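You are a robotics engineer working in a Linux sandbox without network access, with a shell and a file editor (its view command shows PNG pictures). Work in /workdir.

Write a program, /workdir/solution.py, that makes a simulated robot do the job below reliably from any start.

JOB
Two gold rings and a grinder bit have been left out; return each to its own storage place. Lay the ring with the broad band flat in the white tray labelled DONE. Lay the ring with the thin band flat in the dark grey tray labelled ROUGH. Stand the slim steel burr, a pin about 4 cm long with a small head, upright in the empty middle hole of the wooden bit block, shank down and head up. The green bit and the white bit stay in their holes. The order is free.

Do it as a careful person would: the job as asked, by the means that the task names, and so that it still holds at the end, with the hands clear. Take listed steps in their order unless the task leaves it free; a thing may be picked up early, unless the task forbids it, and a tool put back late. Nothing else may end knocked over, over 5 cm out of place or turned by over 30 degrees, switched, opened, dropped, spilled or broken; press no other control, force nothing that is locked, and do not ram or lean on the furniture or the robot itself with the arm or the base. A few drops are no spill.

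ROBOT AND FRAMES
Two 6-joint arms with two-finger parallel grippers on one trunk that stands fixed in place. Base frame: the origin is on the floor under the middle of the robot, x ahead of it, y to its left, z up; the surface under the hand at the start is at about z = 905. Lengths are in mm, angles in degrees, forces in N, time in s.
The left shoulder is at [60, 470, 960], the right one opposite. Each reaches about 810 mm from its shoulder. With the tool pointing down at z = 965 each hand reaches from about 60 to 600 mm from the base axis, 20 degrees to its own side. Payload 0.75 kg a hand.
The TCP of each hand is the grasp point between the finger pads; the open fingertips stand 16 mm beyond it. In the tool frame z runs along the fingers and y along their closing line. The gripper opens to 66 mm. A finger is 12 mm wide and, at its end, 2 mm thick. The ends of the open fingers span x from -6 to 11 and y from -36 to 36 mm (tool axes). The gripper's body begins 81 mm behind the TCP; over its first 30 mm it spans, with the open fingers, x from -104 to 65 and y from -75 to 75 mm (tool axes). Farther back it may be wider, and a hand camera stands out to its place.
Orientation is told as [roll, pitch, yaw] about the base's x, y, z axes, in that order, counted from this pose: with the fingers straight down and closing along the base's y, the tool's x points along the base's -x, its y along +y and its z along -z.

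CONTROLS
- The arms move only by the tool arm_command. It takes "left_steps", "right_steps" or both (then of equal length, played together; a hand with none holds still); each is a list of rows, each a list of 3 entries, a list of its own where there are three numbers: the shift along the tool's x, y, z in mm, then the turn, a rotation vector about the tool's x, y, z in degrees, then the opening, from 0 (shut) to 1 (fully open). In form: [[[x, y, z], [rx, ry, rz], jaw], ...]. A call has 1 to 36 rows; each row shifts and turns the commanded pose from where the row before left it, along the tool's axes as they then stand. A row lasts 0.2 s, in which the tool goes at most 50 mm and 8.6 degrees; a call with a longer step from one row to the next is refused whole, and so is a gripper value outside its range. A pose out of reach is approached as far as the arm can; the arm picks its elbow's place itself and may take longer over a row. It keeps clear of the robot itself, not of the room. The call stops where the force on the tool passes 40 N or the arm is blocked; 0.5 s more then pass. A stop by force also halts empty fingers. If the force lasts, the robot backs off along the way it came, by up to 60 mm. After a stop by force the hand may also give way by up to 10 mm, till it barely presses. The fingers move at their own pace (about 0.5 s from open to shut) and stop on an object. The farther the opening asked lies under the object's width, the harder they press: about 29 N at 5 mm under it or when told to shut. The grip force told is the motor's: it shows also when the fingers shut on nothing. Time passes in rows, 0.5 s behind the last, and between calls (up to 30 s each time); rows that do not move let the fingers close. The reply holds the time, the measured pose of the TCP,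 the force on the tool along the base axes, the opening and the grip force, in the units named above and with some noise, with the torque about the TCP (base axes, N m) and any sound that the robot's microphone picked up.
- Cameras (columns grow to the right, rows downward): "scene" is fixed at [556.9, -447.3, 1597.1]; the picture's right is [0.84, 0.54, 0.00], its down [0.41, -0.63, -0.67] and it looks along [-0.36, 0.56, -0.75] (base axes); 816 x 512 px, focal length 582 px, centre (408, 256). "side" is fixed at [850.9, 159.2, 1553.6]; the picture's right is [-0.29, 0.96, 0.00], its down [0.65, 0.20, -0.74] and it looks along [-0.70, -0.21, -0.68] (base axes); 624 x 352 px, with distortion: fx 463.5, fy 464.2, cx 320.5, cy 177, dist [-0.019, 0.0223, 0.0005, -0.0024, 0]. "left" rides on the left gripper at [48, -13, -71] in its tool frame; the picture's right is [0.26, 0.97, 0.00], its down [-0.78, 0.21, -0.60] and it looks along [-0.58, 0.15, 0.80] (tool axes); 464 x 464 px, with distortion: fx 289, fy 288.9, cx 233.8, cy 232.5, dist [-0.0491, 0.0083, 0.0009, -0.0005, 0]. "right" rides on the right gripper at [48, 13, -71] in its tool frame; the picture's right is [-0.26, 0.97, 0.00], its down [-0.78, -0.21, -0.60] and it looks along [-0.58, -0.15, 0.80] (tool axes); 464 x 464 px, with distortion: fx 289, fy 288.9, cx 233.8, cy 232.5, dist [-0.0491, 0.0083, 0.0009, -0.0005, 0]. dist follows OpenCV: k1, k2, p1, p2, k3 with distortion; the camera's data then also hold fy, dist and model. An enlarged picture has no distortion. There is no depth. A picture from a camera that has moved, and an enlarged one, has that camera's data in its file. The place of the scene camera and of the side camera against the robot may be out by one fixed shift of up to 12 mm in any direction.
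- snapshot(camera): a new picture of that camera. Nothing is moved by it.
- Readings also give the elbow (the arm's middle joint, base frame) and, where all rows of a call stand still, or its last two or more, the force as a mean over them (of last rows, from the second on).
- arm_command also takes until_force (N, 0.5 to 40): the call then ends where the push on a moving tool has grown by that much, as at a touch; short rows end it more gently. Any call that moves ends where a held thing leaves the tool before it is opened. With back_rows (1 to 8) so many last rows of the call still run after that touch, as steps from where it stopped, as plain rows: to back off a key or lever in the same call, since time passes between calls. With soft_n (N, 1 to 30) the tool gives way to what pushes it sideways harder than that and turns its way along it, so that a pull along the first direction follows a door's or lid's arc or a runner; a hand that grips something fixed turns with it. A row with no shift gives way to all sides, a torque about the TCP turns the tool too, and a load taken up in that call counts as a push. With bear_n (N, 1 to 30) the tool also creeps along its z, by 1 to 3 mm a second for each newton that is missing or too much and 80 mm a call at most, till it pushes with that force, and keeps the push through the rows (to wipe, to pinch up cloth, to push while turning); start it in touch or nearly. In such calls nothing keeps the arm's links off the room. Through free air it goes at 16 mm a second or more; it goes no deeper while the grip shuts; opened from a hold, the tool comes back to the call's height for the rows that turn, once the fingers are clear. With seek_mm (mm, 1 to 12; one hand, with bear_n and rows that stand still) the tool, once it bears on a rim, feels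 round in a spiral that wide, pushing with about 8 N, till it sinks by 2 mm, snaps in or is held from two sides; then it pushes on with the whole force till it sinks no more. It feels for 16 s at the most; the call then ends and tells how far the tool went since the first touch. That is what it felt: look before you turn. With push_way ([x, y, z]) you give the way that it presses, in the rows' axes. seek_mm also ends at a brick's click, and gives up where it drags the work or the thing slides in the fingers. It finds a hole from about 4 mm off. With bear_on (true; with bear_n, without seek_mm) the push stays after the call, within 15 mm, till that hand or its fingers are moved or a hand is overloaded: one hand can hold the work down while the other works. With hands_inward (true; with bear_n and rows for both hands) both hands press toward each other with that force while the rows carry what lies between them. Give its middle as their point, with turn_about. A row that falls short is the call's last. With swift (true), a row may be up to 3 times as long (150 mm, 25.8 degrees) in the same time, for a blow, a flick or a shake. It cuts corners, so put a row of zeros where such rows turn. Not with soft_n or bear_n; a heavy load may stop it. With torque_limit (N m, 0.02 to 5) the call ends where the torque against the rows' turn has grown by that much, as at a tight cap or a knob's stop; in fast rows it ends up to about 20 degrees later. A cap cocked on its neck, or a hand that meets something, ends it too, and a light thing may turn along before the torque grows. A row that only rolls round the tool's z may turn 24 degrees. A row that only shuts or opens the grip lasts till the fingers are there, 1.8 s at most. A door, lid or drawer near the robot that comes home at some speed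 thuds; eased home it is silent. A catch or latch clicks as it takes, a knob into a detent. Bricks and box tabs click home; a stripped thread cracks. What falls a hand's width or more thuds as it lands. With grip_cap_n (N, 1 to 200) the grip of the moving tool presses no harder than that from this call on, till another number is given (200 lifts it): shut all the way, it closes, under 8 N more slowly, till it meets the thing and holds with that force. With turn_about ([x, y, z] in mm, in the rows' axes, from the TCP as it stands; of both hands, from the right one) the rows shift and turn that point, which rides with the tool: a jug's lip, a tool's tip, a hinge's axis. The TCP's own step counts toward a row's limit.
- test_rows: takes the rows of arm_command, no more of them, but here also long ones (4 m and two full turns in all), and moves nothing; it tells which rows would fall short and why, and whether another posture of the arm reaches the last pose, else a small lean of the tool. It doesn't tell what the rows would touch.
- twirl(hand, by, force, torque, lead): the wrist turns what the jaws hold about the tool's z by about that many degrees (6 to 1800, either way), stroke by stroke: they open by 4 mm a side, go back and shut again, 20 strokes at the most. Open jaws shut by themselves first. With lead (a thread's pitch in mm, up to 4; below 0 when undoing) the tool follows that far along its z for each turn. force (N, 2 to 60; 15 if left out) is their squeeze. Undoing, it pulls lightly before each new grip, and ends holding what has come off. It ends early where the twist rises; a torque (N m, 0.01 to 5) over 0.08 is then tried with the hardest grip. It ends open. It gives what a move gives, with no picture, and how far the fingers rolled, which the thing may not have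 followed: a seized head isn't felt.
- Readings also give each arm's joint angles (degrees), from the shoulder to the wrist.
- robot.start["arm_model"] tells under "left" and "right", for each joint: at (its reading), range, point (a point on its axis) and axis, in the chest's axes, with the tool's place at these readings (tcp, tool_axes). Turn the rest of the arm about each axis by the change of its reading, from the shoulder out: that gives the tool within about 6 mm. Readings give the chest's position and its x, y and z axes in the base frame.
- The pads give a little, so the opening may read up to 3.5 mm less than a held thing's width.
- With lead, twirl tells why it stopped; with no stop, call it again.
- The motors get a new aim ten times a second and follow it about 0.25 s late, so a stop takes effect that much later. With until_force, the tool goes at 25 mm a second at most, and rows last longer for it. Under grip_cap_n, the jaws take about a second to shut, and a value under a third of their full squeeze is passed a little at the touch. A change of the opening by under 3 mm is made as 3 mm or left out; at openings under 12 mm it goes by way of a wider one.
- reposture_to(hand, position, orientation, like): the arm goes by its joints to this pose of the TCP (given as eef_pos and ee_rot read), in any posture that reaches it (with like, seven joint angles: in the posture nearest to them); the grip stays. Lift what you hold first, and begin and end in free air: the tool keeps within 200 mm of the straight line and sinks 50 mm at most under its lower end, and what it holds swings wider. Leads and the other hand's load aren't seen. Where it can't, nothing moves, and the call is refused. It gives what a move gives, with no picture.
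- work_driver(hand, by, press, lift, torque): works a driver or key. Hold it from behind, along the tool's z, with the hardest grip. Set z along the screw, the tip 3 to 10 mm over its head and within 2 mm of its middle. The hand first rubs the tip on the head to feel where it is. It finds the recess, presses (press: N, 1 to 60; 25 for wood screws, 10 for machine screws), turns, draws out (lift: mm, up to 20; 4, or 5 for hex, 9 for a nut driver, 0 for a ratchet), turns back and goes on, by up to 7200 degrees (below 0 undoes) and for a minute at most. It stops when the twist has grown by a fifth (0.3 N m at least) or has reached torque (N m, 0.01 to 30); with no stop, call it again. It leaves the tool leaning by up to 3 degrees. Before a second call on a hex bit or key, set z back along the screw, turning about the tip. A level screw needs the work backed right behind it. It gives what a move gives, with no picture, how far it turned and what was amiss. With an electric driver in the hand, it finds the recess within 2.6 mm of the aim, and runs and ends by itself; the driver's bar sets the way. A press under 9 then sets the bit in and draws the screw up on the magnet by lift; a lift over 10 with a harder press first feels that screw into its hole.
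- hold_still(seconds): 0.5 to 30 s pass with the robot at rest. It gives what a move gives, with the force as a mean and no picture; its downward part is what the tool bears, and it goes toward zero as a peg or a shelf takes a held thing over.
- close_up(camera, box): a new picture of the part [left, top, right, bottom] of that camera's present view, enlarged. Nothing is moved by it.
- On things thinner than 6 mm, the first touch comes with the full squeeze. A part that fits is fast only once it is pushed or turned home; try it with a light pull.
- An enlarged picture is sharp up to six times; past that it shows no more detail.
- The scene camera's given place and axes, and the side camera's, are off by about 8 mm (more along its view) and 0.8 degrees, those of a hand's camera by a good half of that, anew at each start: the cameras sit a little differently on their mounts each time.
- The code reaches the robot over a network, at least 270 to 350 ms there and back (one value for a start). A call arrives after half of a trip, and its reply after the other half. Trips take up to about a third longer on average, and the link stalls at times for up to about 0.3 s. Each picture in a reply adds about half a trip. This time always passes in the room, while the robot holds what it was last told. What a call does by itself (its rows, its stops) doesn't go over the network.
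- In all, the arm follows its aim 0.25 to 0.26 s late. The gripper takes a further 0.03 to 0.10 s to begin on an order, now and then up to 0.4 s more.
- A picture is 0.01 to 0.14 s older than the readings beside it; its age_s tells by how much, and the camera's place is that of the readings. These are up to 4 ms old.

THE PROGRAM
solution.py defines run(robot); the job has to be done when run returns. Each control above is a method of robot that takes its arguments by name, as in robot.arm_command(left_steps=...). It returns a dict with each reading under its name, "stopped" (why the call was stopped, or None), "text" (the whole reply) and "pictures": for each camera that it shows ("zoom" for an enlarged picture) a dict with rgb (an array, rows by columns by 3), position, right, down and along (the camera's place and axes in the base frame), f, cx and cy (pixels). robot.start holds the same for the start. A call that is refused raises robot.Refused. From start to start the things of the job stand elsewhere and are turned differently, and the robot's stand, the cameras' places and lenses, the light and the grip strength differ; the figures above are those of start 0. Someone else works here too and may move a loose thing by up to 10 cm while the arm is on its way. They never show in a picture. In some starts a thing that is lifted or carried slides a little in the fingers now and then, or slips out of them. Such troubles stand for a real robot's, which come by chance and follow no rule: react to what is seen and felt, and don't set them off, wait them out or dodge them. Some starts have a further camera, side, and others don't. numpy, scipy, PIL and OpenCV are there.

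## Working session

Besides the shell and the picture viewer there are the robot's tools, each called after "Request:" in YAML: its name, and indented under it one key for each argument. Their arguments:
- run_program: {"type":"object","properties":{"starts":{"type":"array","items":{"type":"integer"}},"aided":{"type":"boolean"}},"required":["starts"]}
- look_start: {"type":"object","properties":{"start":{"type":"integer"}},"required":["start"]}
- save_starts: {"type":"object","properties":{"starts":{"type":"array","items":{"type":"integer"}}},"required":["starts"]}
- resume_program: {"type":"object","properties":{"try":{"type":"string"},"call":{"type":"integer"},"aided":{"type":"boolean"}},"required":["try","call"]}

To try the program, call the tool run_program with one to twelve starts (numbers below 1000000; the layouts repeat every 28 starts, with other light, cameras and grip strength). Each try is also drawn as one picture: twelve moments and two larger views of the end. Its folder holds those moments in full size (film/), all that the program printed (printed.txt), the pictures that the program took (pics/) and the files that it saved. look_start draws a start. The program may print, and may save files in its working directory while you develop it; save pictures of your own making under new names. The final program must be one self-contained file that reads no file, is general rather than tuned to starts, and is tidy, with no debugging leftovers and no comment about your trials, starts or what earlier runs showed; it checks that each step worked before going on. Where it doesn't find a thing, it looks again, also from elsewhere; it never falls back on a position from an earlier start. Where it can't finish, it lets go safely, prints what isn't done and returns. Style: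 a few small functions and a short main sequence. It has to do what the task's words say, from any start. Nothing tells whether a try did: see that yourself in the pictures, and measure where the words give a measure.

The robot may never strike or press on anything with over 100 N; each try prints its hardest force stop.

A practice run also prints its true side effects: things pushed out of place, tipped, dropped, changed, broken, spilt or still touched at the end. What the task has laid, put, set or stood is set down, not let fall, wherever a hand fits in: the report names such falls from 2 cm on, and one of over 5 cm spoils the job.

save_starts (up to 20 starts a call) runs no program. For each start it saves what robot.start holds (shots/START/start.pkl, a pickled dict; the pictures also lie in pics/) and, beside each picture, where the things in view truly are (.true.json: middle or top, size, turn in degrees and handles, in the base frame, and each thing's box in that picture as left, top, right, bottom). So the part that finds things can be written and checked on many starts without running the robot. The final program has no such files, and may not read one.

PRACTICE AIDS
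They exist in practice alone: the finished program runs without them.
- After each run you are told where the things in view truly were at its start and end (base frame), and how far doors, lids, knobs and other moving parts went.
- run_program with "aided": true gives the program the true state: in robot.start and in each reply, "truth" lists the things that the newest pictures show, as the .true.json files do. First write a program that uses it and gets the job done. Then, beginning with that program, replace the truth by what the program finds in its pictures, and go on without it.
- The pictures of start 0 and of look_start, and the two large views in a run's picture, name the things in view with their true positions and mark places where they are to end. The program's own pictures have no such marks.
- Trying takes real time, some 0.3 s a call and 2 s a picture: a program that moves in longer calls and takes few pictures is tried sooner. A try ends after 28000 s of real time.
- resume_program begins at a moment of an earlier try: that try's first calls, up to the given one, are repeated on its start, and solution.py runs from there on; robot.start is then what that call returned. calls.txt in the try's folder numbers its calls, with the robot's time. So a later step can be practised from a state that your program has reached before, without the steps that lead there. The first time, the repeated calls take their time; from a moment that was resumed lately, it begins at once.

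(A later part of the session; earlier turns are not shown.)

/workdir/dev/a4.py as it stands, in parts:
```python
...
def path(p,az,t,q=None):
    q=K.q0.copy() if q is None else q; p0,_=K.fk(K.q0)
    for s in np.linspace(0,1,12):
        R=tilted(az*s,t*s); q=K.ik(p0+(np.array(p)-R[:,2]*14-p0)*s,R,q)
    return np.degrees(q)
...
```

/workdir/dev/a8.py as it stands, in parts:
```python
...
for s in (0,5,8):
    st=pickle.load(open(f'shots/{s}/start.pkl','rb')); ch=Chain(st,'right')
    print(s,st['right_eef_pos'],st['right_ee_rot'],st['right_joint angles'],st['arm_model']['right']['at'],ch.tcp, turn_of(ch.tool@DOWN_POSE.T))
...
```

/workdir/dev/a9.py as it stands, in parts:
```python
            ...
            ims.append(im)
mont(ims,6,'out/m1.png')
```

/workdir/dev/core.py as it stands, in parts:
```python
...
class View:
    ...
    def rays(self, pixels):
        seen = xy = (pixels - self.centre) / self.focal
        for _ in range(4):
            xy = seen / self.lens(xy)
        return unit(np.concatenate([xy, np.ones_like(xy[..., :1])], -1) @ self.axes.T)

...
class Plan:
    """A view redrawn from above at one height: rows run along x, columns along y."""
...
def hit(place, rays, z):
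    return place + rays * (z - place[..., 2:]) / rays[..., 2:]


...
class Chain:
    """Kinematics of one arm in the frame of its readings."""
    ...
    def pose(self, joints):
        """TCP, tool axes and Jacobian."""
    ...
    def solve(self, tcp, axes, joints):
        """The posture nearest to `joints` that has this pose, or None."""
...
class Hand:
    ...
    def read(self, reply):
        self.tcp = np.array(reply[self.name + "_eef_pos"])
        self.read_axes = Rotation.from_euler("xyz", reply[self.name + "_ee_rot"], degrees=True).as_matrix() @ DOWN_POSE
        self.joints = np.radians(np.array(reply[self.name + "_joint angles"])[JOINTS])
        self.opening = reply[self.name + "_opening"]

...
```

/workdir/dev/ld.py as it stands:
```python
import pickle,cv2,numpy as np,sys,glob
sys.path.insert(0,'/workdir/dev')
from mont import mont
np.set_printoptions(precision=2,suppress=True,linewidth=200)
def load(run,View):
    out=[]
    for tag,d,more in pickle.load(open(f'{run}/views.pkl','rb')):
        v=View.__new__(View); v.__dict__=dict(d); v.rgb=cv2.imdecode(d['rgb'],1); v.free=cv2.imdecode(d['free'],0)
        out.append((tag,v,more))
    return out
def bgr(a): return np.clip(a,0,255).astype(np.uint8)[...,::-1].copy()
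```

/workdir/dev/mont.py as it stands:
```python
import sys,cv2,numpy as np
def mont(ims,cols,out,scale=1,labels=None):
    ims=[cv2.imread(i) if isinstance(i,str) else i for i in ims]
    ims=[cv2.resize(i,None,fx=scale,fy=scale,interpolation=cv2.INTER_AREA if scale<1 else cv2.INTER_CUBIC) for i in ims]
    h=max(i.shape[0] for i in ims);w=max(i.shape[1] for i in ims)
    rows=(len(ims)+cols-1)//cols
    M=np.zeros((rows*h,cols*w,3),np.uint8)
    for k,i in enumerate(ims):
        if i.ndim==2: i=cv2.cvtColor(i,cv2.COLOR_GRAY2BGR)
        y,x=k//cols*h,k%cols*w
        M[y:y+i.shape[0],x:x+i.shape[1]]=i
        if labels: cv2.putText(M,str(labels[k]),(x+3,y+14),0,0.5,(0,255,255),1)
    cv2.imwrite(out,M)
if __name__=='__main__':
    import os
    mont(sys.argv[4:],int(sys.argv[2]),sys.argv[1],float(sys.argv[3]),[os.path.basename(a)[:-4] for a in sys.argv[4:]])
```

```bash
cd /workdir && cat runs/011_start8/log.txt | cut -c1-175
```

```text
11.3 [0 0 0] [0 0 0] [ 1.63  1.28 -1.32] [ 0.2  -0.42 -0.25] [ 325.9 -260.5 1034.4] [3.9 1.4 1.6] [3.29 1.89 1.93] [-0.12  0.06  0.09]
13.0 [0 0 0] [0 0 0] [ 1.63  1.28 -1.22] [ 0.2  -0.42 -0.25] [ 325.9 -260.5 1034.3] [3.1 1.1 1.4] [2.65 1.9  1.37] [-0.12  0.04  0.06]
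14.7 [0 0 0] [0 0 0] [ 1.73  1.38 -1.12] [ 0.18 -0.49 -0.32] [ 325.8 -260.6 1034.2] [3.6 0.8 1.9] [2.66 1.56 1.13] [-0.13  0.04  0.11]
16.4 [0 0 0] [0 0 0] [ 1.73  1.48 -1.12] [ 0.18 -0.49 -0.32] [ 325.8 -260.7 1034.2] [2.1 0.8 1. ] [2.33 1.18 1.1 ] [-0.11  0.07  0.05]
18.1 [0.25 0.   0.  ] [0 0 0] [ 1.88  1.48 -1.22] [ 0.18 -0.49 -0.32] [ 325.9 -260.7 1034.3] [-1.1 -0.6 -0.1] [-0.93 -0.3  -0.47] [-0.14  0.09  0.17]
19.8 [0.25 0.   0.  ] [0 0 0] [ 1.83  1.78 -1.42] [ 0.18 -0.49 -0.22] [ 326.2 -261.  1034.5] [-4.7  0.6 -3.9] [-4.12  0.64 -3.53] [-0.06 -0.24 -0.22]
21.5 [0.25 0.   0.  ] [0 0 0] [ 1.88  1.78 -1.72] [ 0.1  -0.39 -0.15] [ 326.4 -261.  1034.8] [-2.2  0.  -1.6] [-2.16 -0.21 -1.45] [-0.07  0.    0.06]
23.2 [0.25 0.   0.  ] [0 0 0] [ 1.73  1.98 -1.72] [ 0.1  -0.39 -0.15] [ 326.8 -261.2 1034.8] [-2.5 -1.1 -1.1] [-2.72 -0.35 -1.75] [-0.01 -0.04 -0.03]
24.9 [0.25 0.   0.  ] [0 0 0] [ 1.58  2.38 -1.92] [ 0.12 -0.33 -0.18] [ 327.2 -261.6 1035. ] [-4.8  0.7 -2.7] [-4.36  0.62 -2.95] [-0.09 -0.25 -0.21]
26.5 [0.25 0.   0.  ] [0 0 0] [ 2.03  2.28 -2.12] [ 0.14 -0.26 -0.11] [ 327.  -261.5 1035.2] [-3.4 -0.3 -2. ] [-3.57 -0.28 -2.21] [-0.06 -0.12 -0.11]
28.2 [-0.25 -0.   -0.  ] [0 0 0] [ 1.68  2.28 -2.32] [ 0.14 -0.26 -0.11] [ 327.1 -261.5 1035.4] [-2.6  0.3 -2.2] [-3.33 -0.21 -2.18] [-0.04 -0.11 -0.09]
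29.9 [-0.25 -0.   -0.  ] [0 0 0] [ 1.33  2.28 -2.42] [ 0.14 -0.26 -0.21] [ 327.2 -261.5 1035.5] [-2.7  0.6 -1.5] [-2.97 -0.02 -1.4 ] [-0.06 -0.11 -0.1 ]
31.6 [-0.25 -0.   -0.  ] [0 0 0] [ 1.08  2.18 -2.62] [ 0.04 -0.23 -0.21] [ 327.2 -261.4 1035.7] [-3.   0.5 -1.6] [-2.57 -0.12 -1.02] [-0.06 -0.09 -0.12]
33.4 [-0.25 -0.   -0.  ] [0 0 0] [ 0.83  2.18 -2.52] [ 0.04 -0.23 -0.21] [ 327.2 -261.4 1035.6] [ 0.7 -1.   0.7] [ 1.25 -0.6   0.88] [-0.05  0.06  0.11]
35.0 [-0.25 -0.   -0.  ] [0 0 0] [ 0.68  2.18 -2.52] [ 0.04 -0.23 -0.21] [ 327.1 -261.4 1035.6] [ 1.2 -0.9  0.1] [ 1.31 -0.9   0.49] [-0.06  0.02  0.05]
36.7 [-0.25 -0.   -0.  ] [0 0 0] [ 0.93  1.18 -2.32] [ 0.02 -0.3  -0.28] [ 326.6 -260.4 1035.4] [ 3.1 -0.7  1.5] [ 2.87 -0.97  2.04] [-0.03  0.23  0.2 ]
38.4 [-0.25 -0.   -0.  ] [0 0 0] [ 0.88  1.18 -2.12] [ 0.12 -0.33 -0.28] [ 326.4 -260.4 1035.2] [4.8 2.9 2.2] [4.45 2.69 2.07] [-0.06 -0.03 -0.05]
40.1 [-0.25 -0.   -0.  ] [0 0 0] [ 0.73  1.28 -1.82] [ 0.1  -0.39 -0.25] [ 326.3 -260.5 1034.9] [4.4 2.5 2.3] [4.95 2.61 2.46] [-0.06 -0.02 -0.02]
41.8 [-0.25 -0.   -0.  ] [0 0 0] [ 0.68  1.38 -1.52] [ 0.1  -0.39 -0.25] [ 326.1 -260.6 1034.6] [4.5 2.4 1.5] [4.24 2.1  1.63] [-0.02  0.    0.02]
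43.5 [-0.25 -0.   -0.  ] [0 0 0] [ 0.53  1.48 -1.42] [ 0.08 -0.46 -0.22] [ 326.  -260.7 1034.5] [3.5 1.7 1.5] [3.44 1.81 1.29] [-0.04  0.01  0.01]
45.1 [-0.25 -0.   -0.  ] [0 0 0] [ 0.18  1.48 -1.32] [ 0.1  -0.39 -0.15] [ 326.1 -260.7 1034.4] [ 3.5 -0.6  2.6] [ 3.97 -0.7   2.34] [-0.08  0.22  0.21]
46.8 [-0.25 -0.   -0.  ] [0 0 0] [ 0.03  1.48 -1.22] [ 0.1  -0.39 -0.15] [ 326.  -260.7 1034.3] [ 1.8 -0.1 -0.9] [ 1.77 -0.94 -0.34] [0.02 0.04 0.07]
48.5 [0.25 0.   0.  ] [0 0 0] [ 0.28  1.38 -1.32] [ 0.1  -0.39 -0.25] [ 326.  -260.6 1034.4] [ 1.9 -0.7  0.1] [ 1.47 -0.68 -0.47] [0.03 0.05 0.  ]
50.2 [0.25 0.   0.  ] [0 0 0] [ 0.53  1.28 -1.32] [ 0.1  -0.39 -0.25] [ 326.  -260.5 1034.4] [ 2.1 -1.  -1.2] [ 1.37 -0.56 -0.29] [ 0.02 -0.02  0.09]
51.9 [0.25 0.   0.  ] [0 0 0] [ 0.88  1.28 -1.32] [ 0.12 -0.33 -0.18] [ 325.9 -260.5 1034.4] [1.5 1.4 1.9] [1.36 1.07 1.33] [-0.08  0.05  0.07]
53.6 [0.25 0.   0.  ] [0 0 0] [ 1.13  1.38 -1.22] [ 0.1  -0.39 -0.25] [ 325.9 -260.6 1034.3] [1.1 1.2 1.5] [0.87 1.04 0.94] [-0.04  0.07  0.09]
55.4 [0.25 0.   0.  ] [0 0 0] [ 1.38  1.38 -1.12] [ 0.1  -0.39 -0.25] [ 325.9 -260.6 1034.2] [1.3 0.8 0.5] [0.92 0.8  1.49] [-0.05  0.03  0.06]
57.0 [0.25 0.   0.  ] [0 0 0] [ 1.53  1.38 -1.22] [ 0.1  -0.39 -0.25] [ 326.  -260.6 1034.3] [-3.3 -0.2 -1.8] [-2.94 -0.54 -1.63] [-0.01 -0.01  0.  ]
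58.7 [0.   0.25 0.  ] [0 0 0] [ 1.43  1.63 -1.42] [ 0.12 -0.33 -0.18] [ 326.1 -260.6 1034.5] [-2.6 -1.7 -2.7] [-2.52 -0.82 -1.92] [-0.02 -0.03 -0.02]
60.4 [0.   0.25 0.  ] [0 0 0] [ 1.33  1.78 -1.62] [ 0.02 -0.3  -0.18] [ 326.2 -260.5 1034.7] [-1.6 -0.1 -1.2] [-2.36 -0.65 -1.25] [ 0.01 -0.07  0.  ]
62.1 [0.   0.25 0.  ] [0 0 0] [ 1.33  2.03 -1.62] [ 0.02 -0.3  -0.18] [ 326.2 -260.5 1034.7] [ 1.9 -0.4  1.4] [ 2.02 -1.16  1.05] [-0.05  0.17  0.18]
63.8 [0.   0.25 0.  ] [0 0 0] [ 1.43  2.28 -1.52] [ 0.02 -0.3  -0.18] [ 326.1 -260.5 1034.6] [ 2.3 -0.6  1. ] [ 1.98 -0.7   1.45] [0.   0.12 0.17]
65.5 [0.   0.25 0.  ] [0 0 0] [ 1.43  2.43 -1.42] [ 0.12 -0.33 -0.18] [ 326.1 -260.4 1034.5] [ 2.8 -1.   1.3] [ 1.62 -1.02  1.19] [-0.04  0.12  0.19]
67.3 [0.   0.25 0.  ] [0 0 0] [ 1.53  2.68 -1.42] [ 0.1  -0.39 -0.15] [ 326.  -260.4 1034.5] [ 1.3 -0.9 -1. ] [ 1.21 -0.92 -1.07] [0.09 0.03 0.01]
69.0 [-0.   -0.25 -0.  ] [0 0 0] [ 1.53  2.33 -1.52] [ 0.   -0.37 -0.15] [ 326.  -260.3 1034.6] [ 1.9 -0.8  0.1] [ 1.04 -1.2  -0.85] [ 0.07 -0.02  0.02]
70.6 [-0.   -0.25 -0.  ] [0 0 0] [ 1.53  2.08 -1.52] [ 0.   -0.37 -0.15] [ 326.  -260.3 1034.6] [ 0.4 -0.9 -0.4] [ 1.26 -0.49 -0.46] [0.05 0.02 0.02]
72.3 [-0.   -0.25 -0.  ] [0 0 0] [ 1.53  1.73 -1.62] [ 0.   -0.37 -0.15] [ 326.  -260.2 1034.7] [-0.4  0.5 -1.5] [-0.45  0.99 -1.78] [ 0.03 -0.15 -0.2 ]
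74.0 [-0.   -0.25 -0.  ] [0 0 0] [ 1.53  1.58 -1.72] [ 0.   -0.37 -0.15] [ 326.  -260.3 1034.8] [ 0.2  1.5 -1.2] [-0.54  1.03 -1.6 ] [ 0.05 -0.14 -0.16]
75.7 [-0.   -0.25 -0.  ] [0 0 0] [ 1.53  1.33 -1.82] [ 0.   -0.37 -0.15] [ 326.  -260.3 1034.9] [ 0.4  1.1 -1.9] [-0.58  0.95 -1.57] [ 0.02 -0.12 -0.13]
77.5 [-0.   -0.25 -0.  ] [0 0 0] [ 1.43  1.08 -1.92] [ 0.   -0.37 -0.25] [ 326.1 -260.3 1035. ] [-1.   1.5 -0.4] [-0.37  0.84 -1.25] [ 0.02 -0.13 -0.18]
79.2 [-0.   -0.25 -0.  ] [0 0 0] [ 1.03  1.53 -1.92] [ 0.04 -0.23 -0.21] [ 326.5 -261.  1035. ] [-0.7  1.1 -0.3] [-0.42  1.86 -0.49] [-0.06 -0.19 -0.16]
80.9 [-0.   -0.25 -0.  ] [0 0 0] [ 1.03  1.28 -1.82] [ 0.06 -0.16 -0.34] [ 326.5 -261.  1034.9] [0.4 1.5 2.4] [0.52 1.16 2.21] [-0.14  0.05  0.07]
82.5 [-0.   -0.25 -0.  ] [0 0 0] [ 1.03  1.13 -1.62] [ 0.06 -0.16 -0.24] [ 326.5 -261.1 1034.7] [0.5 1.  2.5] [0.21 0.63 2.  ] [-0.14  0.01  0.04]
84.3 [-0.   -0.25 -0.  ] [0 0 0] [ 1.13  0.88 -1.52] [ 0.06 -0.16 -0.24] [ 326.4 -261.1 1034.6] [-0.1  0.3  0.1] [-0.29  1.15  0.57] [-0.09 -0.11 -0.06]
86.0 [-0.   -0.25 -0.  ] [0 0 0] [ 0.93  0.83 -1.62] [ 0.06 -0.16 -0.24] [ 326.6 -261.3 1034.7] [-0.7  1.5 -0.2] [-0.27  1.17  0.09] [-0.1  -0.11 -0.08]
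87.7 [-0.   -0.25 -0.  ] [0 0 0] [ 0.93  0.68 -1.52] [ 0.14 -0.26 -0.21] [ 326.6 -261.4 1034.6] [2.9 2.1 0.4] [2.59 2.91 0.82] [-0.05 -0.2  -0.16]
89.4 [0.   0.25 0.  ] [0 0 0] [ 1.03  1.03 -1.42] [ 0.14 -0.26 -0.21] [ 326.5 -261.5 1034.5] [2.6 2.6 0.9] [2.95 2.76 0.6 ] [-0.08 -0.16 -0.19]
91.1 [0.   0.25 0.  ] [0 0 0] [ 1.33  1.38 -1.22] [ 0.12 -0.33 -0.28] [ 326.2 -261.6 1034.3] [ 2.4  2.9 -1. ] [ 2.28  2.54 -0.58] [ 0.   -0.23 -0.21]
92.8 [0.   0.25 0.  ] [0 0 0] [ 1.23  2.13 -1.22] [ 0.1  -0.39 -0.15] [ 326.3 -262.1 1034.3] [-1.2  2.4 -1.8] [-1.38  1.84 -1.97] [-0.03 -0.22 -0.23]
94.5 [0.   0.25 0.  ] [0 0 0] [ 1.13  2.38 -1.42] [ 0.1  -0.39 -0.15] [ 326.4 -262.1 1034.5] [-2.8 -1.3 -2.5] [-3.33 -0.65 -2.47] [ 0.   -0.03 -0.06]
96.1 [0.   0.25 0.  ] [0 0 0] [ 1.23  2.23 -1.52] [ 0.12 -0.33 -0.18] [ 326.3 -261.7 1034.6] [-0.7 -2.4  0.5] [-0.77 -2.32  1.06] [-0.05  0.2   0.25]
97.8 [0.   0.25 0.  ] [0 0 0] [ 1.23  2.38 -1.62] [ 0.12 -0.33 -0.18] [ 326.3 -261.6 1034.7] [-0.4 -2.8  1. ] [-1.01 -2.03  0.84] [-0.05  0.21  0.23]
99.5 [0.  0.  0.6] [0 0 0] [ 1.43  2.08 -1.32] [ 0.   -0.37 -0.15] [ 326.1 -261.3 1035. ] [-2.  -3.  -0.5] [-2.13 -2.36 -2.15] [0.05 0.12 0.04]
101.2 [0.  0.  0.6] [0 0 0] [ 1.23  1.98 -1.02] [-0.01 -0.44 -0.12] [ 326.3 -261.2 1035.3] [-4.7 -1.  -4.6] [-4.92 -1.16 -4.82] [ 0.1  -0.19 -0.25]
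102.8 [0.  0.  0.6] [0 0 0] [ 1.43  1.98 -0.62] [-0.01 -0.44 -0.12] [ 326.1 -261.2 1035.5] [-3.6  0.3 -3.7] [-2.08  0.17 -4.34] [ 0.09 -0.19 -0.25]
104.5 [0.  0.  0.6] [0 0 0] [ 1.23  1.98 -0.12] [-0.01 -0.44 -0.22] [ 326.3 -261.2 1035.6] [-0.5  1.1 -4.1] [-1.46  0.39 -3.55] [ 0.13 -0.19 -0.24]
106.2 [0.  0.  0.6] [0 0 0] [1.13 1.98 0.18] [-0.01 -0.44 -0.12] [ 326.4 -261.2 1035.9] [-3.6 -0.7 -4.9] [-4.22 -1.24 -4.59] [ 0.12 -0.15 -0.18]
107.9 [0.  0.  0.6] [0 0 0] [1.33 2.08 0.58] [ 0.02 -0.67  0.06] [ 326.2 -261.3 1036.1] [-0.8 -1.7 -4.6] [-1.34 -1.08 -5.03] [ 0.11 -0.16 -0.16]
109.6 [-0.  -0.  -0.6] [0 0 0] [ 1.53  1.38 -0.52] [ 0.03 -0.67 -0.14] [ 326.  -260.6 1036.6] [-1.9 -2.4 -1.9] [-1.31 -2.01 -2.83] [0.09 0.13 0.1 ]
111.3 [-0.  -0.  -0.6] [0 0 0] [ 1.43  1.28 -1.32] [ 0.04 -0.6  -0.06] [ 326.1 -260.5 1036.8] [-0.8 -1.6 -2.7] [-1.06 -1.75 -1.86] [0.04 0.09 0.06]
113.0 [-0.  -0.  -0.6] [0 0 0] [ 1.53  1.08 -1.92] [ 0.04 -0.6  -0.16] [ 326.  -260.3 1036.8] [ 2.6 -0.6  0.8] [ 2.99 -0.81  0.84] [0.05 0.18 0.13]
114.7 [-0.  -0.  -0.6] [0 0 0] [ 1.23  0.98 -2.42] [ 0.06 -0.53 -0.09] [ 326.3 -260.2 1036.7] [ 4.5 -0.9  3.2] [ 4.7  -0.64  2.88] [-0.06  0.28  0.22]
116.3 [-0.  -0.  -0.6] [0 0 0] [ 1.33  0.98 -2.92] [ 0.1  -0.39 -0.25] [ 326.2 -260.2 1036.6] [1.4 0.8 1.4] [1.11 0.96 1.51] [-0.09  0.05  0.1 ]
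118.0 [-0.  -0.  -0.6] [0 0 0] [ 1.33  0.98 -3.32] [ 0.14 -0.26 -0.31] [ 326.2 -260.2 1036.4] [2.9 1.9 3.1] [3.08 1.02 3.89] [-0.15  0.23  0.26]
119.7 [-0.  -0.  -0.6] [0 0 0] [ 1.53  1.18 -3.42] [ 0.12 -0.33 -0.38] [ 326.  -260.4 1035.9] [4.5 2.3 4.9] [5.61 2.34 4.44] [-0.15  0.1   0.15]
121.4 [-0.  -0.  -0.6] [0 0 0] [ 1.43  1.18 -3.92] [ 0.14 -0.26 -0.31] [ 326.1 -260.4 1035.8] [3.3 0.7 4.1] [3.94 1.07 4.45] [-0.12  0.25  0.27]
123.1 [-0.  -0.  -0.6] [0 0 0] [ 1.23  1.08 -4.22] [ 0.08 -0.09 -0.37] [ 326.3 -260.3 1035.5] [2.9 0.7 6.1] [3.53 1.05 5.19] [-0.13  0.18  0.27]
124.7 [-0.  -0.  -0.6] [0 0 0] [ 1.53  1.48 -4.32] [ 0.06 -0.16 -0.34] [ 326.  -260.7 1035. ] [3.2 1.2 4.4] [2.83 0.8  4.64] [-0.09  0.23  0.22]
126.4 [-0.  -0.  -0.6] [0 0 0] [ 1.83  1.48 -4.02] [ 0.06 -0.16 -0.34] [ 325.7 -260.7 1034.1] [5.1 2.5 4.9] [4.44 2.24 4.98] [-0.12  0.17  0.18]
128.1 [-0.  -0.  -0.6] [0 0 0] [ 1.53  1.48 -4.42] [ 0.08 -0.09 -0.37] [ 326.  -260.7 1033.9] [ 2.5 -0.3  4.5] [3.48 0.77 4.95] [-0.13  0.18  0.22]
129.8 [0.  0.  0.6] [0 0 0] [ 1.63  1.48 -3.52] [ 0.06 -0.16 -0.34] [ 325.9 -260.7 1033.6] [1.  0.4 1.9] [0.86 0.55 2.04] [-0.08  0.04  0.08]
131.4 [0.  0.  0.6] [0 0 0] [ 1.93  1.68 -2.72] [ 0.06 -0.16 -0.34] [ 325.6 -260.9 1033.4] [0.4 0.3 1.9] [0.67 0.34 1.35] [-0.09  0.04  0.07]
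133.1 [0.  0.  0.6] [0 0 0] [ 2.03  1.68 -2.02] [ 0.06 -0.16 -0.34] [ 325.5 -260.9 1033.3] [0.7 0.6 1.2] [0.56 0.04 1.16] [-0.08  0.02  0.07]
134.9 [0.  0.  0.6] [0 0 0] [ 2.03  1.68 -1.42] [ 0.06 -0.16 -0.34] [ 325.5 -260.9 1033.3] [-0.5  0.7  0. ] [-0.21  0.46  0.01] [-0.03 -0.09 -0.08]
136.5 [0.  0.  0.6] [0 0 0] [ 1.93  1.68 -0.92] [ 0.04 -0.23 -0.21] [ 325.6 -260.9 1033.4] [-4.8 -1.2 -3.9] [-4.47 -0.92 -3.31] [ 0.04 -0.16 -0.17]
138.2 [0.  0.  0.6] [0 0 0] [ 1.73  1.68 -0.62] [ 0.04 -0.23 -0.11] [ 325.8 -260.9 1033.7] [-3.9 -1.1 -2.9] [-5.09 -1.15 -4.23] [ 0.05 -0.21 -0.2 ]
139.9 [0 0 0] [0.   0.   0.06] [ 1.63  1.58 -1.22] [ 0.04 -0.23 -0.15] [ 325.9 -260.8 1034.3] [-3.6 -0.4 -2.1] [-4.16 -0.75 -2.97] [ 0.09 -0.14 -0.15]
141.6 [0 0 0] [0.   0.   0.06] [ 1.53  1.98 -1.12] [ 0.   -0.37 -0.03] [ 326.  -261.2 1034.2] [-2.6  1.8 -3. ] [-2.98  0.94 -3.23] [ 0.09 -0.18 -0.23]
143.3 [0 0 0] [0.   0.   0.06] [ 1.43  1.98 -1.32] [ 0.01 -0.37 -0.07] [ 326.1 -261.2 1034.4] [-1.5  1.2 -2.1] [-1.94  1.71 -2.34] [ 0.08 -0.2  -0.23]
145.0 [0 0 0] [0.   0.   0.06] [ 1.33  1.98 -1.42] [ 0.01 -0.37 -0.01] [ 326.2 -261.2 1034.5] [-1.9 -1.4  0.8] [-2.21 -1.8  -0.43] [0.04 0.13 0.08]
146.7 [0 0 0] [0.   0.   0.06] [ 1.33  1.98 -1.52] [ 0.02 -0.3   0.12] [ 326.2 -261.2 1034.6] [ 0.6 -0.4  0. ] [-0.71 -0.67 -0.24] [ 0.06 -0.01 -0.03]
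148.3 [0 0 0] [ 0.    0.   -0.06] [ 1.23  1.98 -1.52] [ 0.02 -0.3   0.06] [ 326.3 -261.2 1034.6] [-1.   0.2 -2.1] [-0.79  0.61 -2.46] [ 0.07 -0.16 -0.13]
150.1 [0 0 0] [ 0.    0.   -0.06] [ 1.13  2.18 -1.72] [ 0.02 -0.3  -0.  ] [ 326.4 -261.4 1034.8] [ 0.2  0.3 -1.9] [-1.02  0.03 -2.  ] [ 0.05 -0.14 -0.18]
151.8 [0 0 0] [ 0.    0.   -0.06] [ 1.13  2.18 -1.82] [ 0.02 -0.3  -0.06] [ 326.4 -261.4 1034.9] [ 0.2  0.5 -1.3] [-0.61  0.37 -1.87] [ 0.06 -0.11 -0.12]
153.5 [0 0 0] [ 0.    0.   -0.06] [ 1.03  2.18 -2.02] [ 0.   -0.37 -0.19] [ 326.5 -261.4 1035.1] [-3.5 -1.7 -3.2] [-4.32 -1.77 -3.53] [ 0.12 -0.1  -0.11]
155.2 [0 0 0] [ 0.    0.   -0.06] [ 1.13  1.98 -2.12] [-0.01 -0.44 -0.12] [ 326.4 -261.2 1035.2] [ 0.1 -0.4 -1.7] [-0.3  -1.16 -2.11] [ 0.12  0.02 -0.08]
156.8 [0 0 0] [ 0.    0.   -0.06] [ 1.13  1.88 -2.22] [-0.01 -0.44 -0.18] [ 326.4 -261.1 1035.3] [-0.1 -0.9 -2.3] [ 0.26 -1.01 -1.5 ] [ 0.14 -0.06 -0.04]
158.5 [0 0 0] [ 0.    0.   -0.06] [ 1.23  1.88 -2.22] [ 0.   -0.37 -0.17] [ 326.3 -261.1 1035.3] [ 0.5 -0.7 -0.4] [ 0.17 -0.69 -1.31] [ 0.11 -0.06 -0.05]
160.2 [0 0 0] [ 0.    0.   -0.06] [ 1.33  1.68 -2.22] [ 0.   -0.37 -0.33] [ 326.2 -260.9 1035.3] [ 2.2 -1.6  1.3] [ 1.71 -1.15  0.79] [0.04 0.18 0.15]
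161.9 [0 0 0] [ 0.    0.   -0.06] [ 1.43  1.68 -2.12] [ 0.   -0.37 -0.39] [ 326.1 -260.9 1035.2] [ 0.5 -0.3  0.1] [0.81 0.12 0.52] [0.01 0.06 0.01]
163.6 [0 0 0] [ 0.    0.   -0.06] [ 0.23  1.78 -2.22] [-0.04 -0.14 -0.14] [ 327.3 -261.  1035.3] [4.8 2.  5.2] [5.91 0.85 4.62] [-0.14  0.24  0.28]
165.3 [0 0 0] [0.   0.   0.06] [ 0.43  1.88 -1.82] [-0.06 -0.2  -0.15] [ 327.1 -261.1 1034.9] [5.4 0.7 2.2] [5.9  1.   3.28] [-0.06  0.07  0.13]
167.0 [0 0 0] [0.   0.   0.06] [ 0.63  1.88 -1.72] [-0.06 -0.2  -0.09] [ 326.9 -261.1 1034.8] [5.9 0.6 1.9] [5.61 0.81 2.4 ] [0.01 0.09 0.14]
168.7 [0 0 0] [0.   0.   0.06] [ 0.83  1.98 -1.52] [ 0.02 -0.3  -0.  ] [ 326.7 -261.2 1034.6] [5.4 2.7 3.1] [4.97 3.04 2.72] [-0.08 -0.03  0.  ]
170.4 [0 0 0] [0.   0.   0.06] [ 0.93  1.98 -1.32] [ 0.   -0.37  0.09] [ 326.6 -261.2 1034.4] [5.8 1.3 2. ] [5.62 0.99 1.2 ] [-0.04  0.01  0.08]
172.1 [0 0 0] [0.   0.   0.06] [ 1.13  1.88 -1.02] [ 0.   -0.37  0.15] [ 326.4 -261.1 1034.1] [4.8 1.2 0.6] [5.45 0.93 1.32] [-0.01  0.03  0.06]
real time 171 cpu 1
```

```bash
cd /workdir && cat > dev/a10.py <<'E'
import pickle,numpy as np,sys,cv2
sys.path.insert(0,'dev')
from core import *
from mont import mont
np.set_printoptions(precision=2,suppress=True,linewidth=200)
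ims=[]
for s in (0,8):
    st=pickle.load(open(f'shots/{s}/start.pkl','rb')); ch=Chain(st,'right')
    L=pickle.load(open(f'runs/011_start{s}/id.pkl','rb')); C=[];Q=[];T=[];R=[]
    for t,cmd,tcp,ax,j,F,Fm,M in L:
        q=ch.solve(tcp,ax,j); C.append(ch.solve(*cmd,j)); Q.append(q); R.append(j)
        T.append(-ch.pose(q)[2].T@np.r_[np.array(Fm)/1000,M])
    C,Q,T,R=np.degrees(C),np.degrees(Q),np.array(T),np.degrees(R)
    for j in range(6):
        im=np.full((220,900,3),255,np.uint8); m=C[:,j].mean(); k=150
        for g in np.arange(-0.7,0.71,0.1): cv2.line(im,(0,int(110+k*g)),(900,int(110+k*g)),(225,225,225) if abs(g)>.01 else (150,150,150))
        x=np.arange(len(C))*9+10
        sc=0.3/np.abs(T[:,j]).max()
        for y,c in ((C[:,j]-m,(0,0,255)),(Q[:,j]-m,(255,0,0)),(T[:,j]*sc,(0,160,0))):
            cv2.polylines(im,[np.int32(np.c_[x,110-k*y])],False,c,1,cv2.LINE_AA)
        cv2.putText(im,f'{s} j{j} Tmax {0.3/sc:.2f}',(5,15),0,0.5,(0,0,0))
        ims.append(im)
mont([ims[i//2+6*(i%2)] for i in range(12)],2,'out/m1.png')
E
python3 dev/a10.py
```

```text
(no output)
```

View /workdir/out/m1.png

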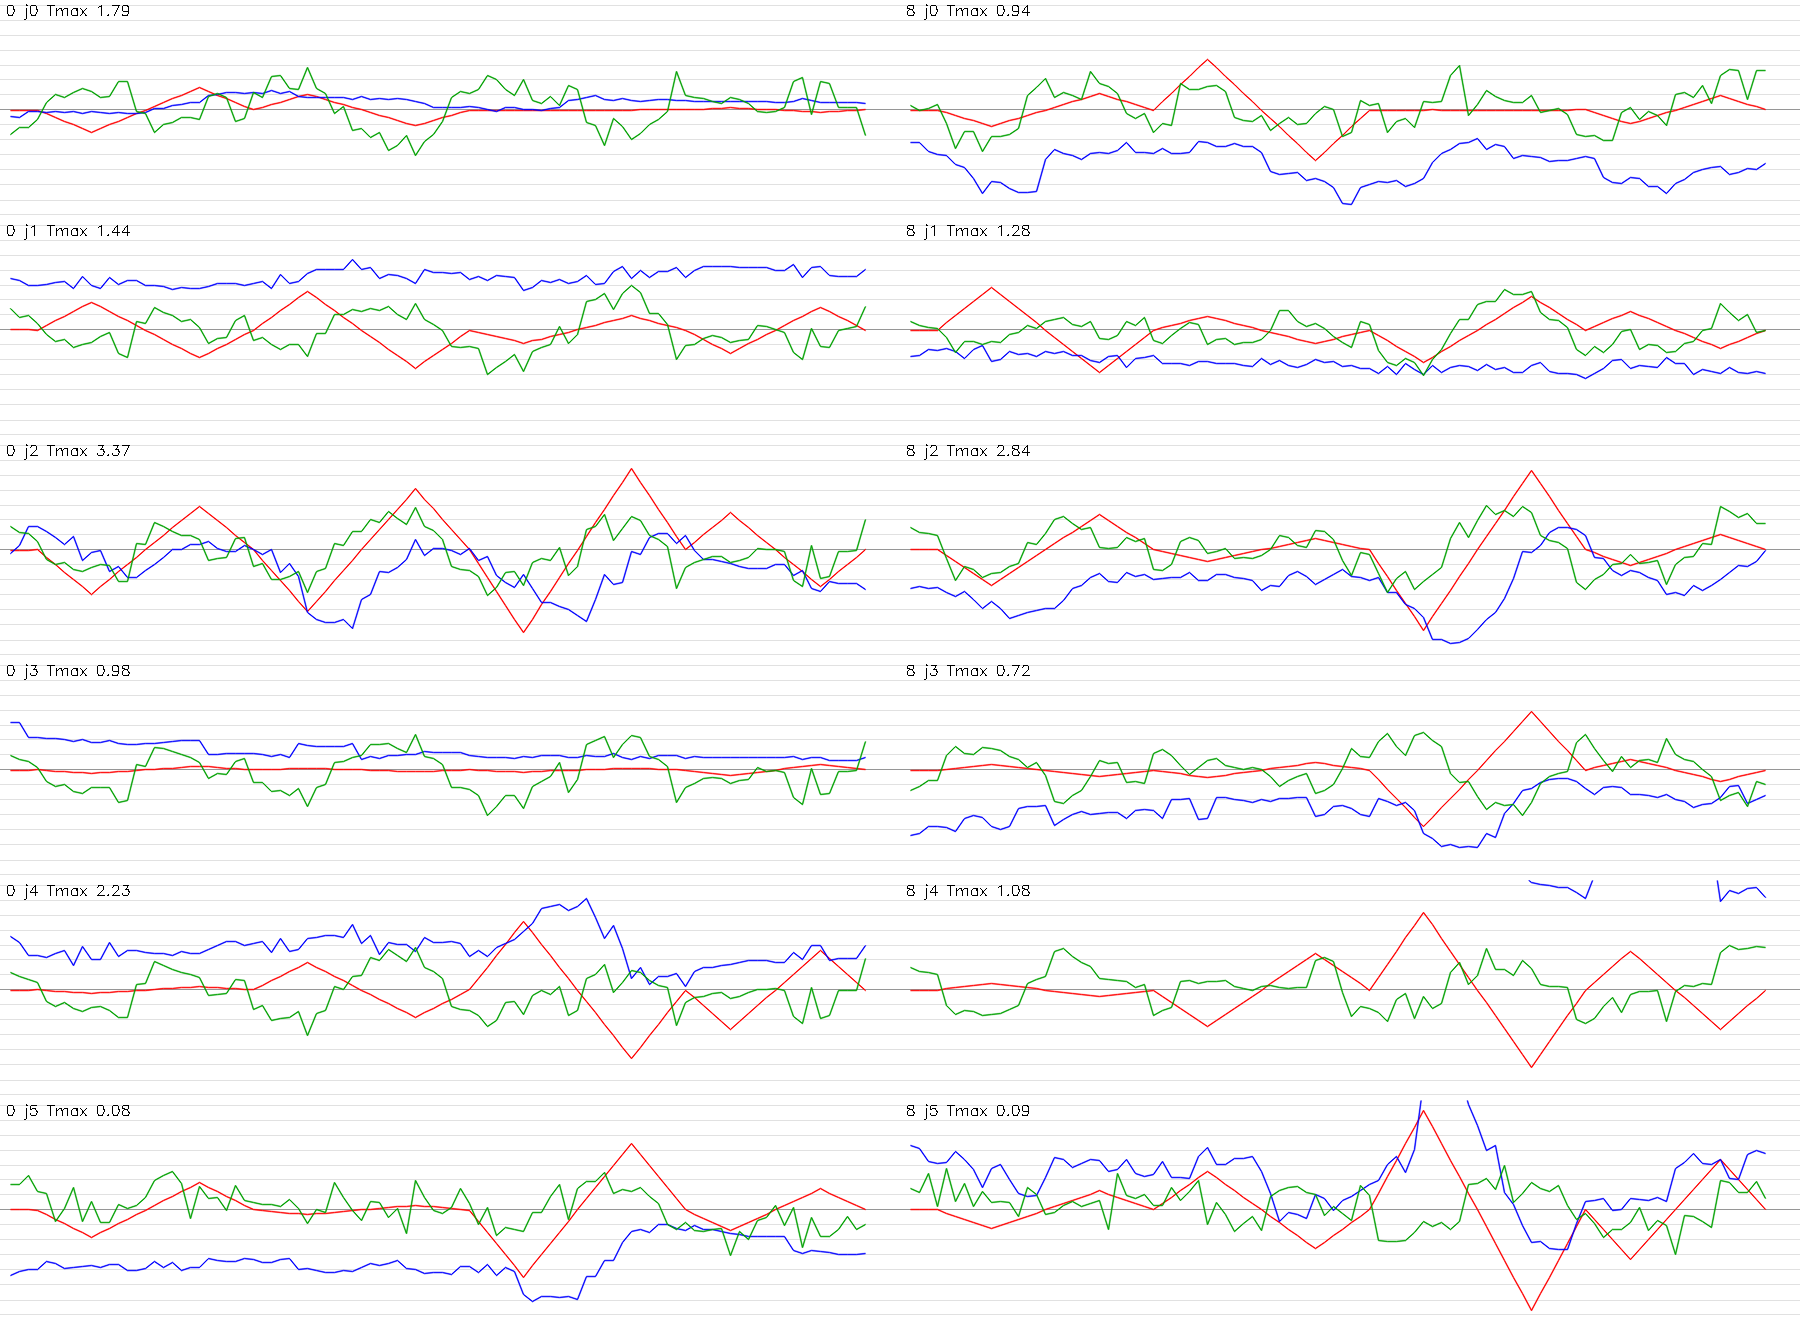

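```bash
cd /workdir && cat > /tmp/v4.py <<'E'
import sys,time; sys.path.insert(0,'/workdir/dev')
from ld import *
exec(open('dev/core.py').read()+open('dev/see.py').read())
ims=[];lab=[]
PX={(0,7):(213,22),(0,8):(222,207),(0,9):(238,236),(0,10):(238,225),(5,7):(145,125),(5,8):(228,205),(5,9):(247,232),(8,7):(302,145),(8,8):(236,217),(8,9):(275,152),(8,10):(336,95)}
for s in (0,5,8):
    V=load(f'runs/008_start{s}',View)
    for k in (7,8,9,10):
        if (s,k) not in PX: continue
        v=V[k][1]; d=v.rays(np.array(PX[s,k],float)); P=hit(v.place,d,925.)
        u,w=PX[s,k]; c=cv2.getRectSubPix(bgr(v.rgb),(110,70),(u,w)); ims.append(cv2.resize(c,None,fx=3,fy=3,interpolation=cv2.INTER_CUBIC)); lab.append(f'{s}:{k} el {np.degrees(np.arcsin(-d[2])):.0f}')
        pl=Plan(v,P,10,0.08); ims.append(bgr(pl.rgb*1.3)); lab.append('')
mont(ims,6,'out/m1.png',0.9,lab)
E
python3 /tmp/v4.py
```

```text
(no output)
```

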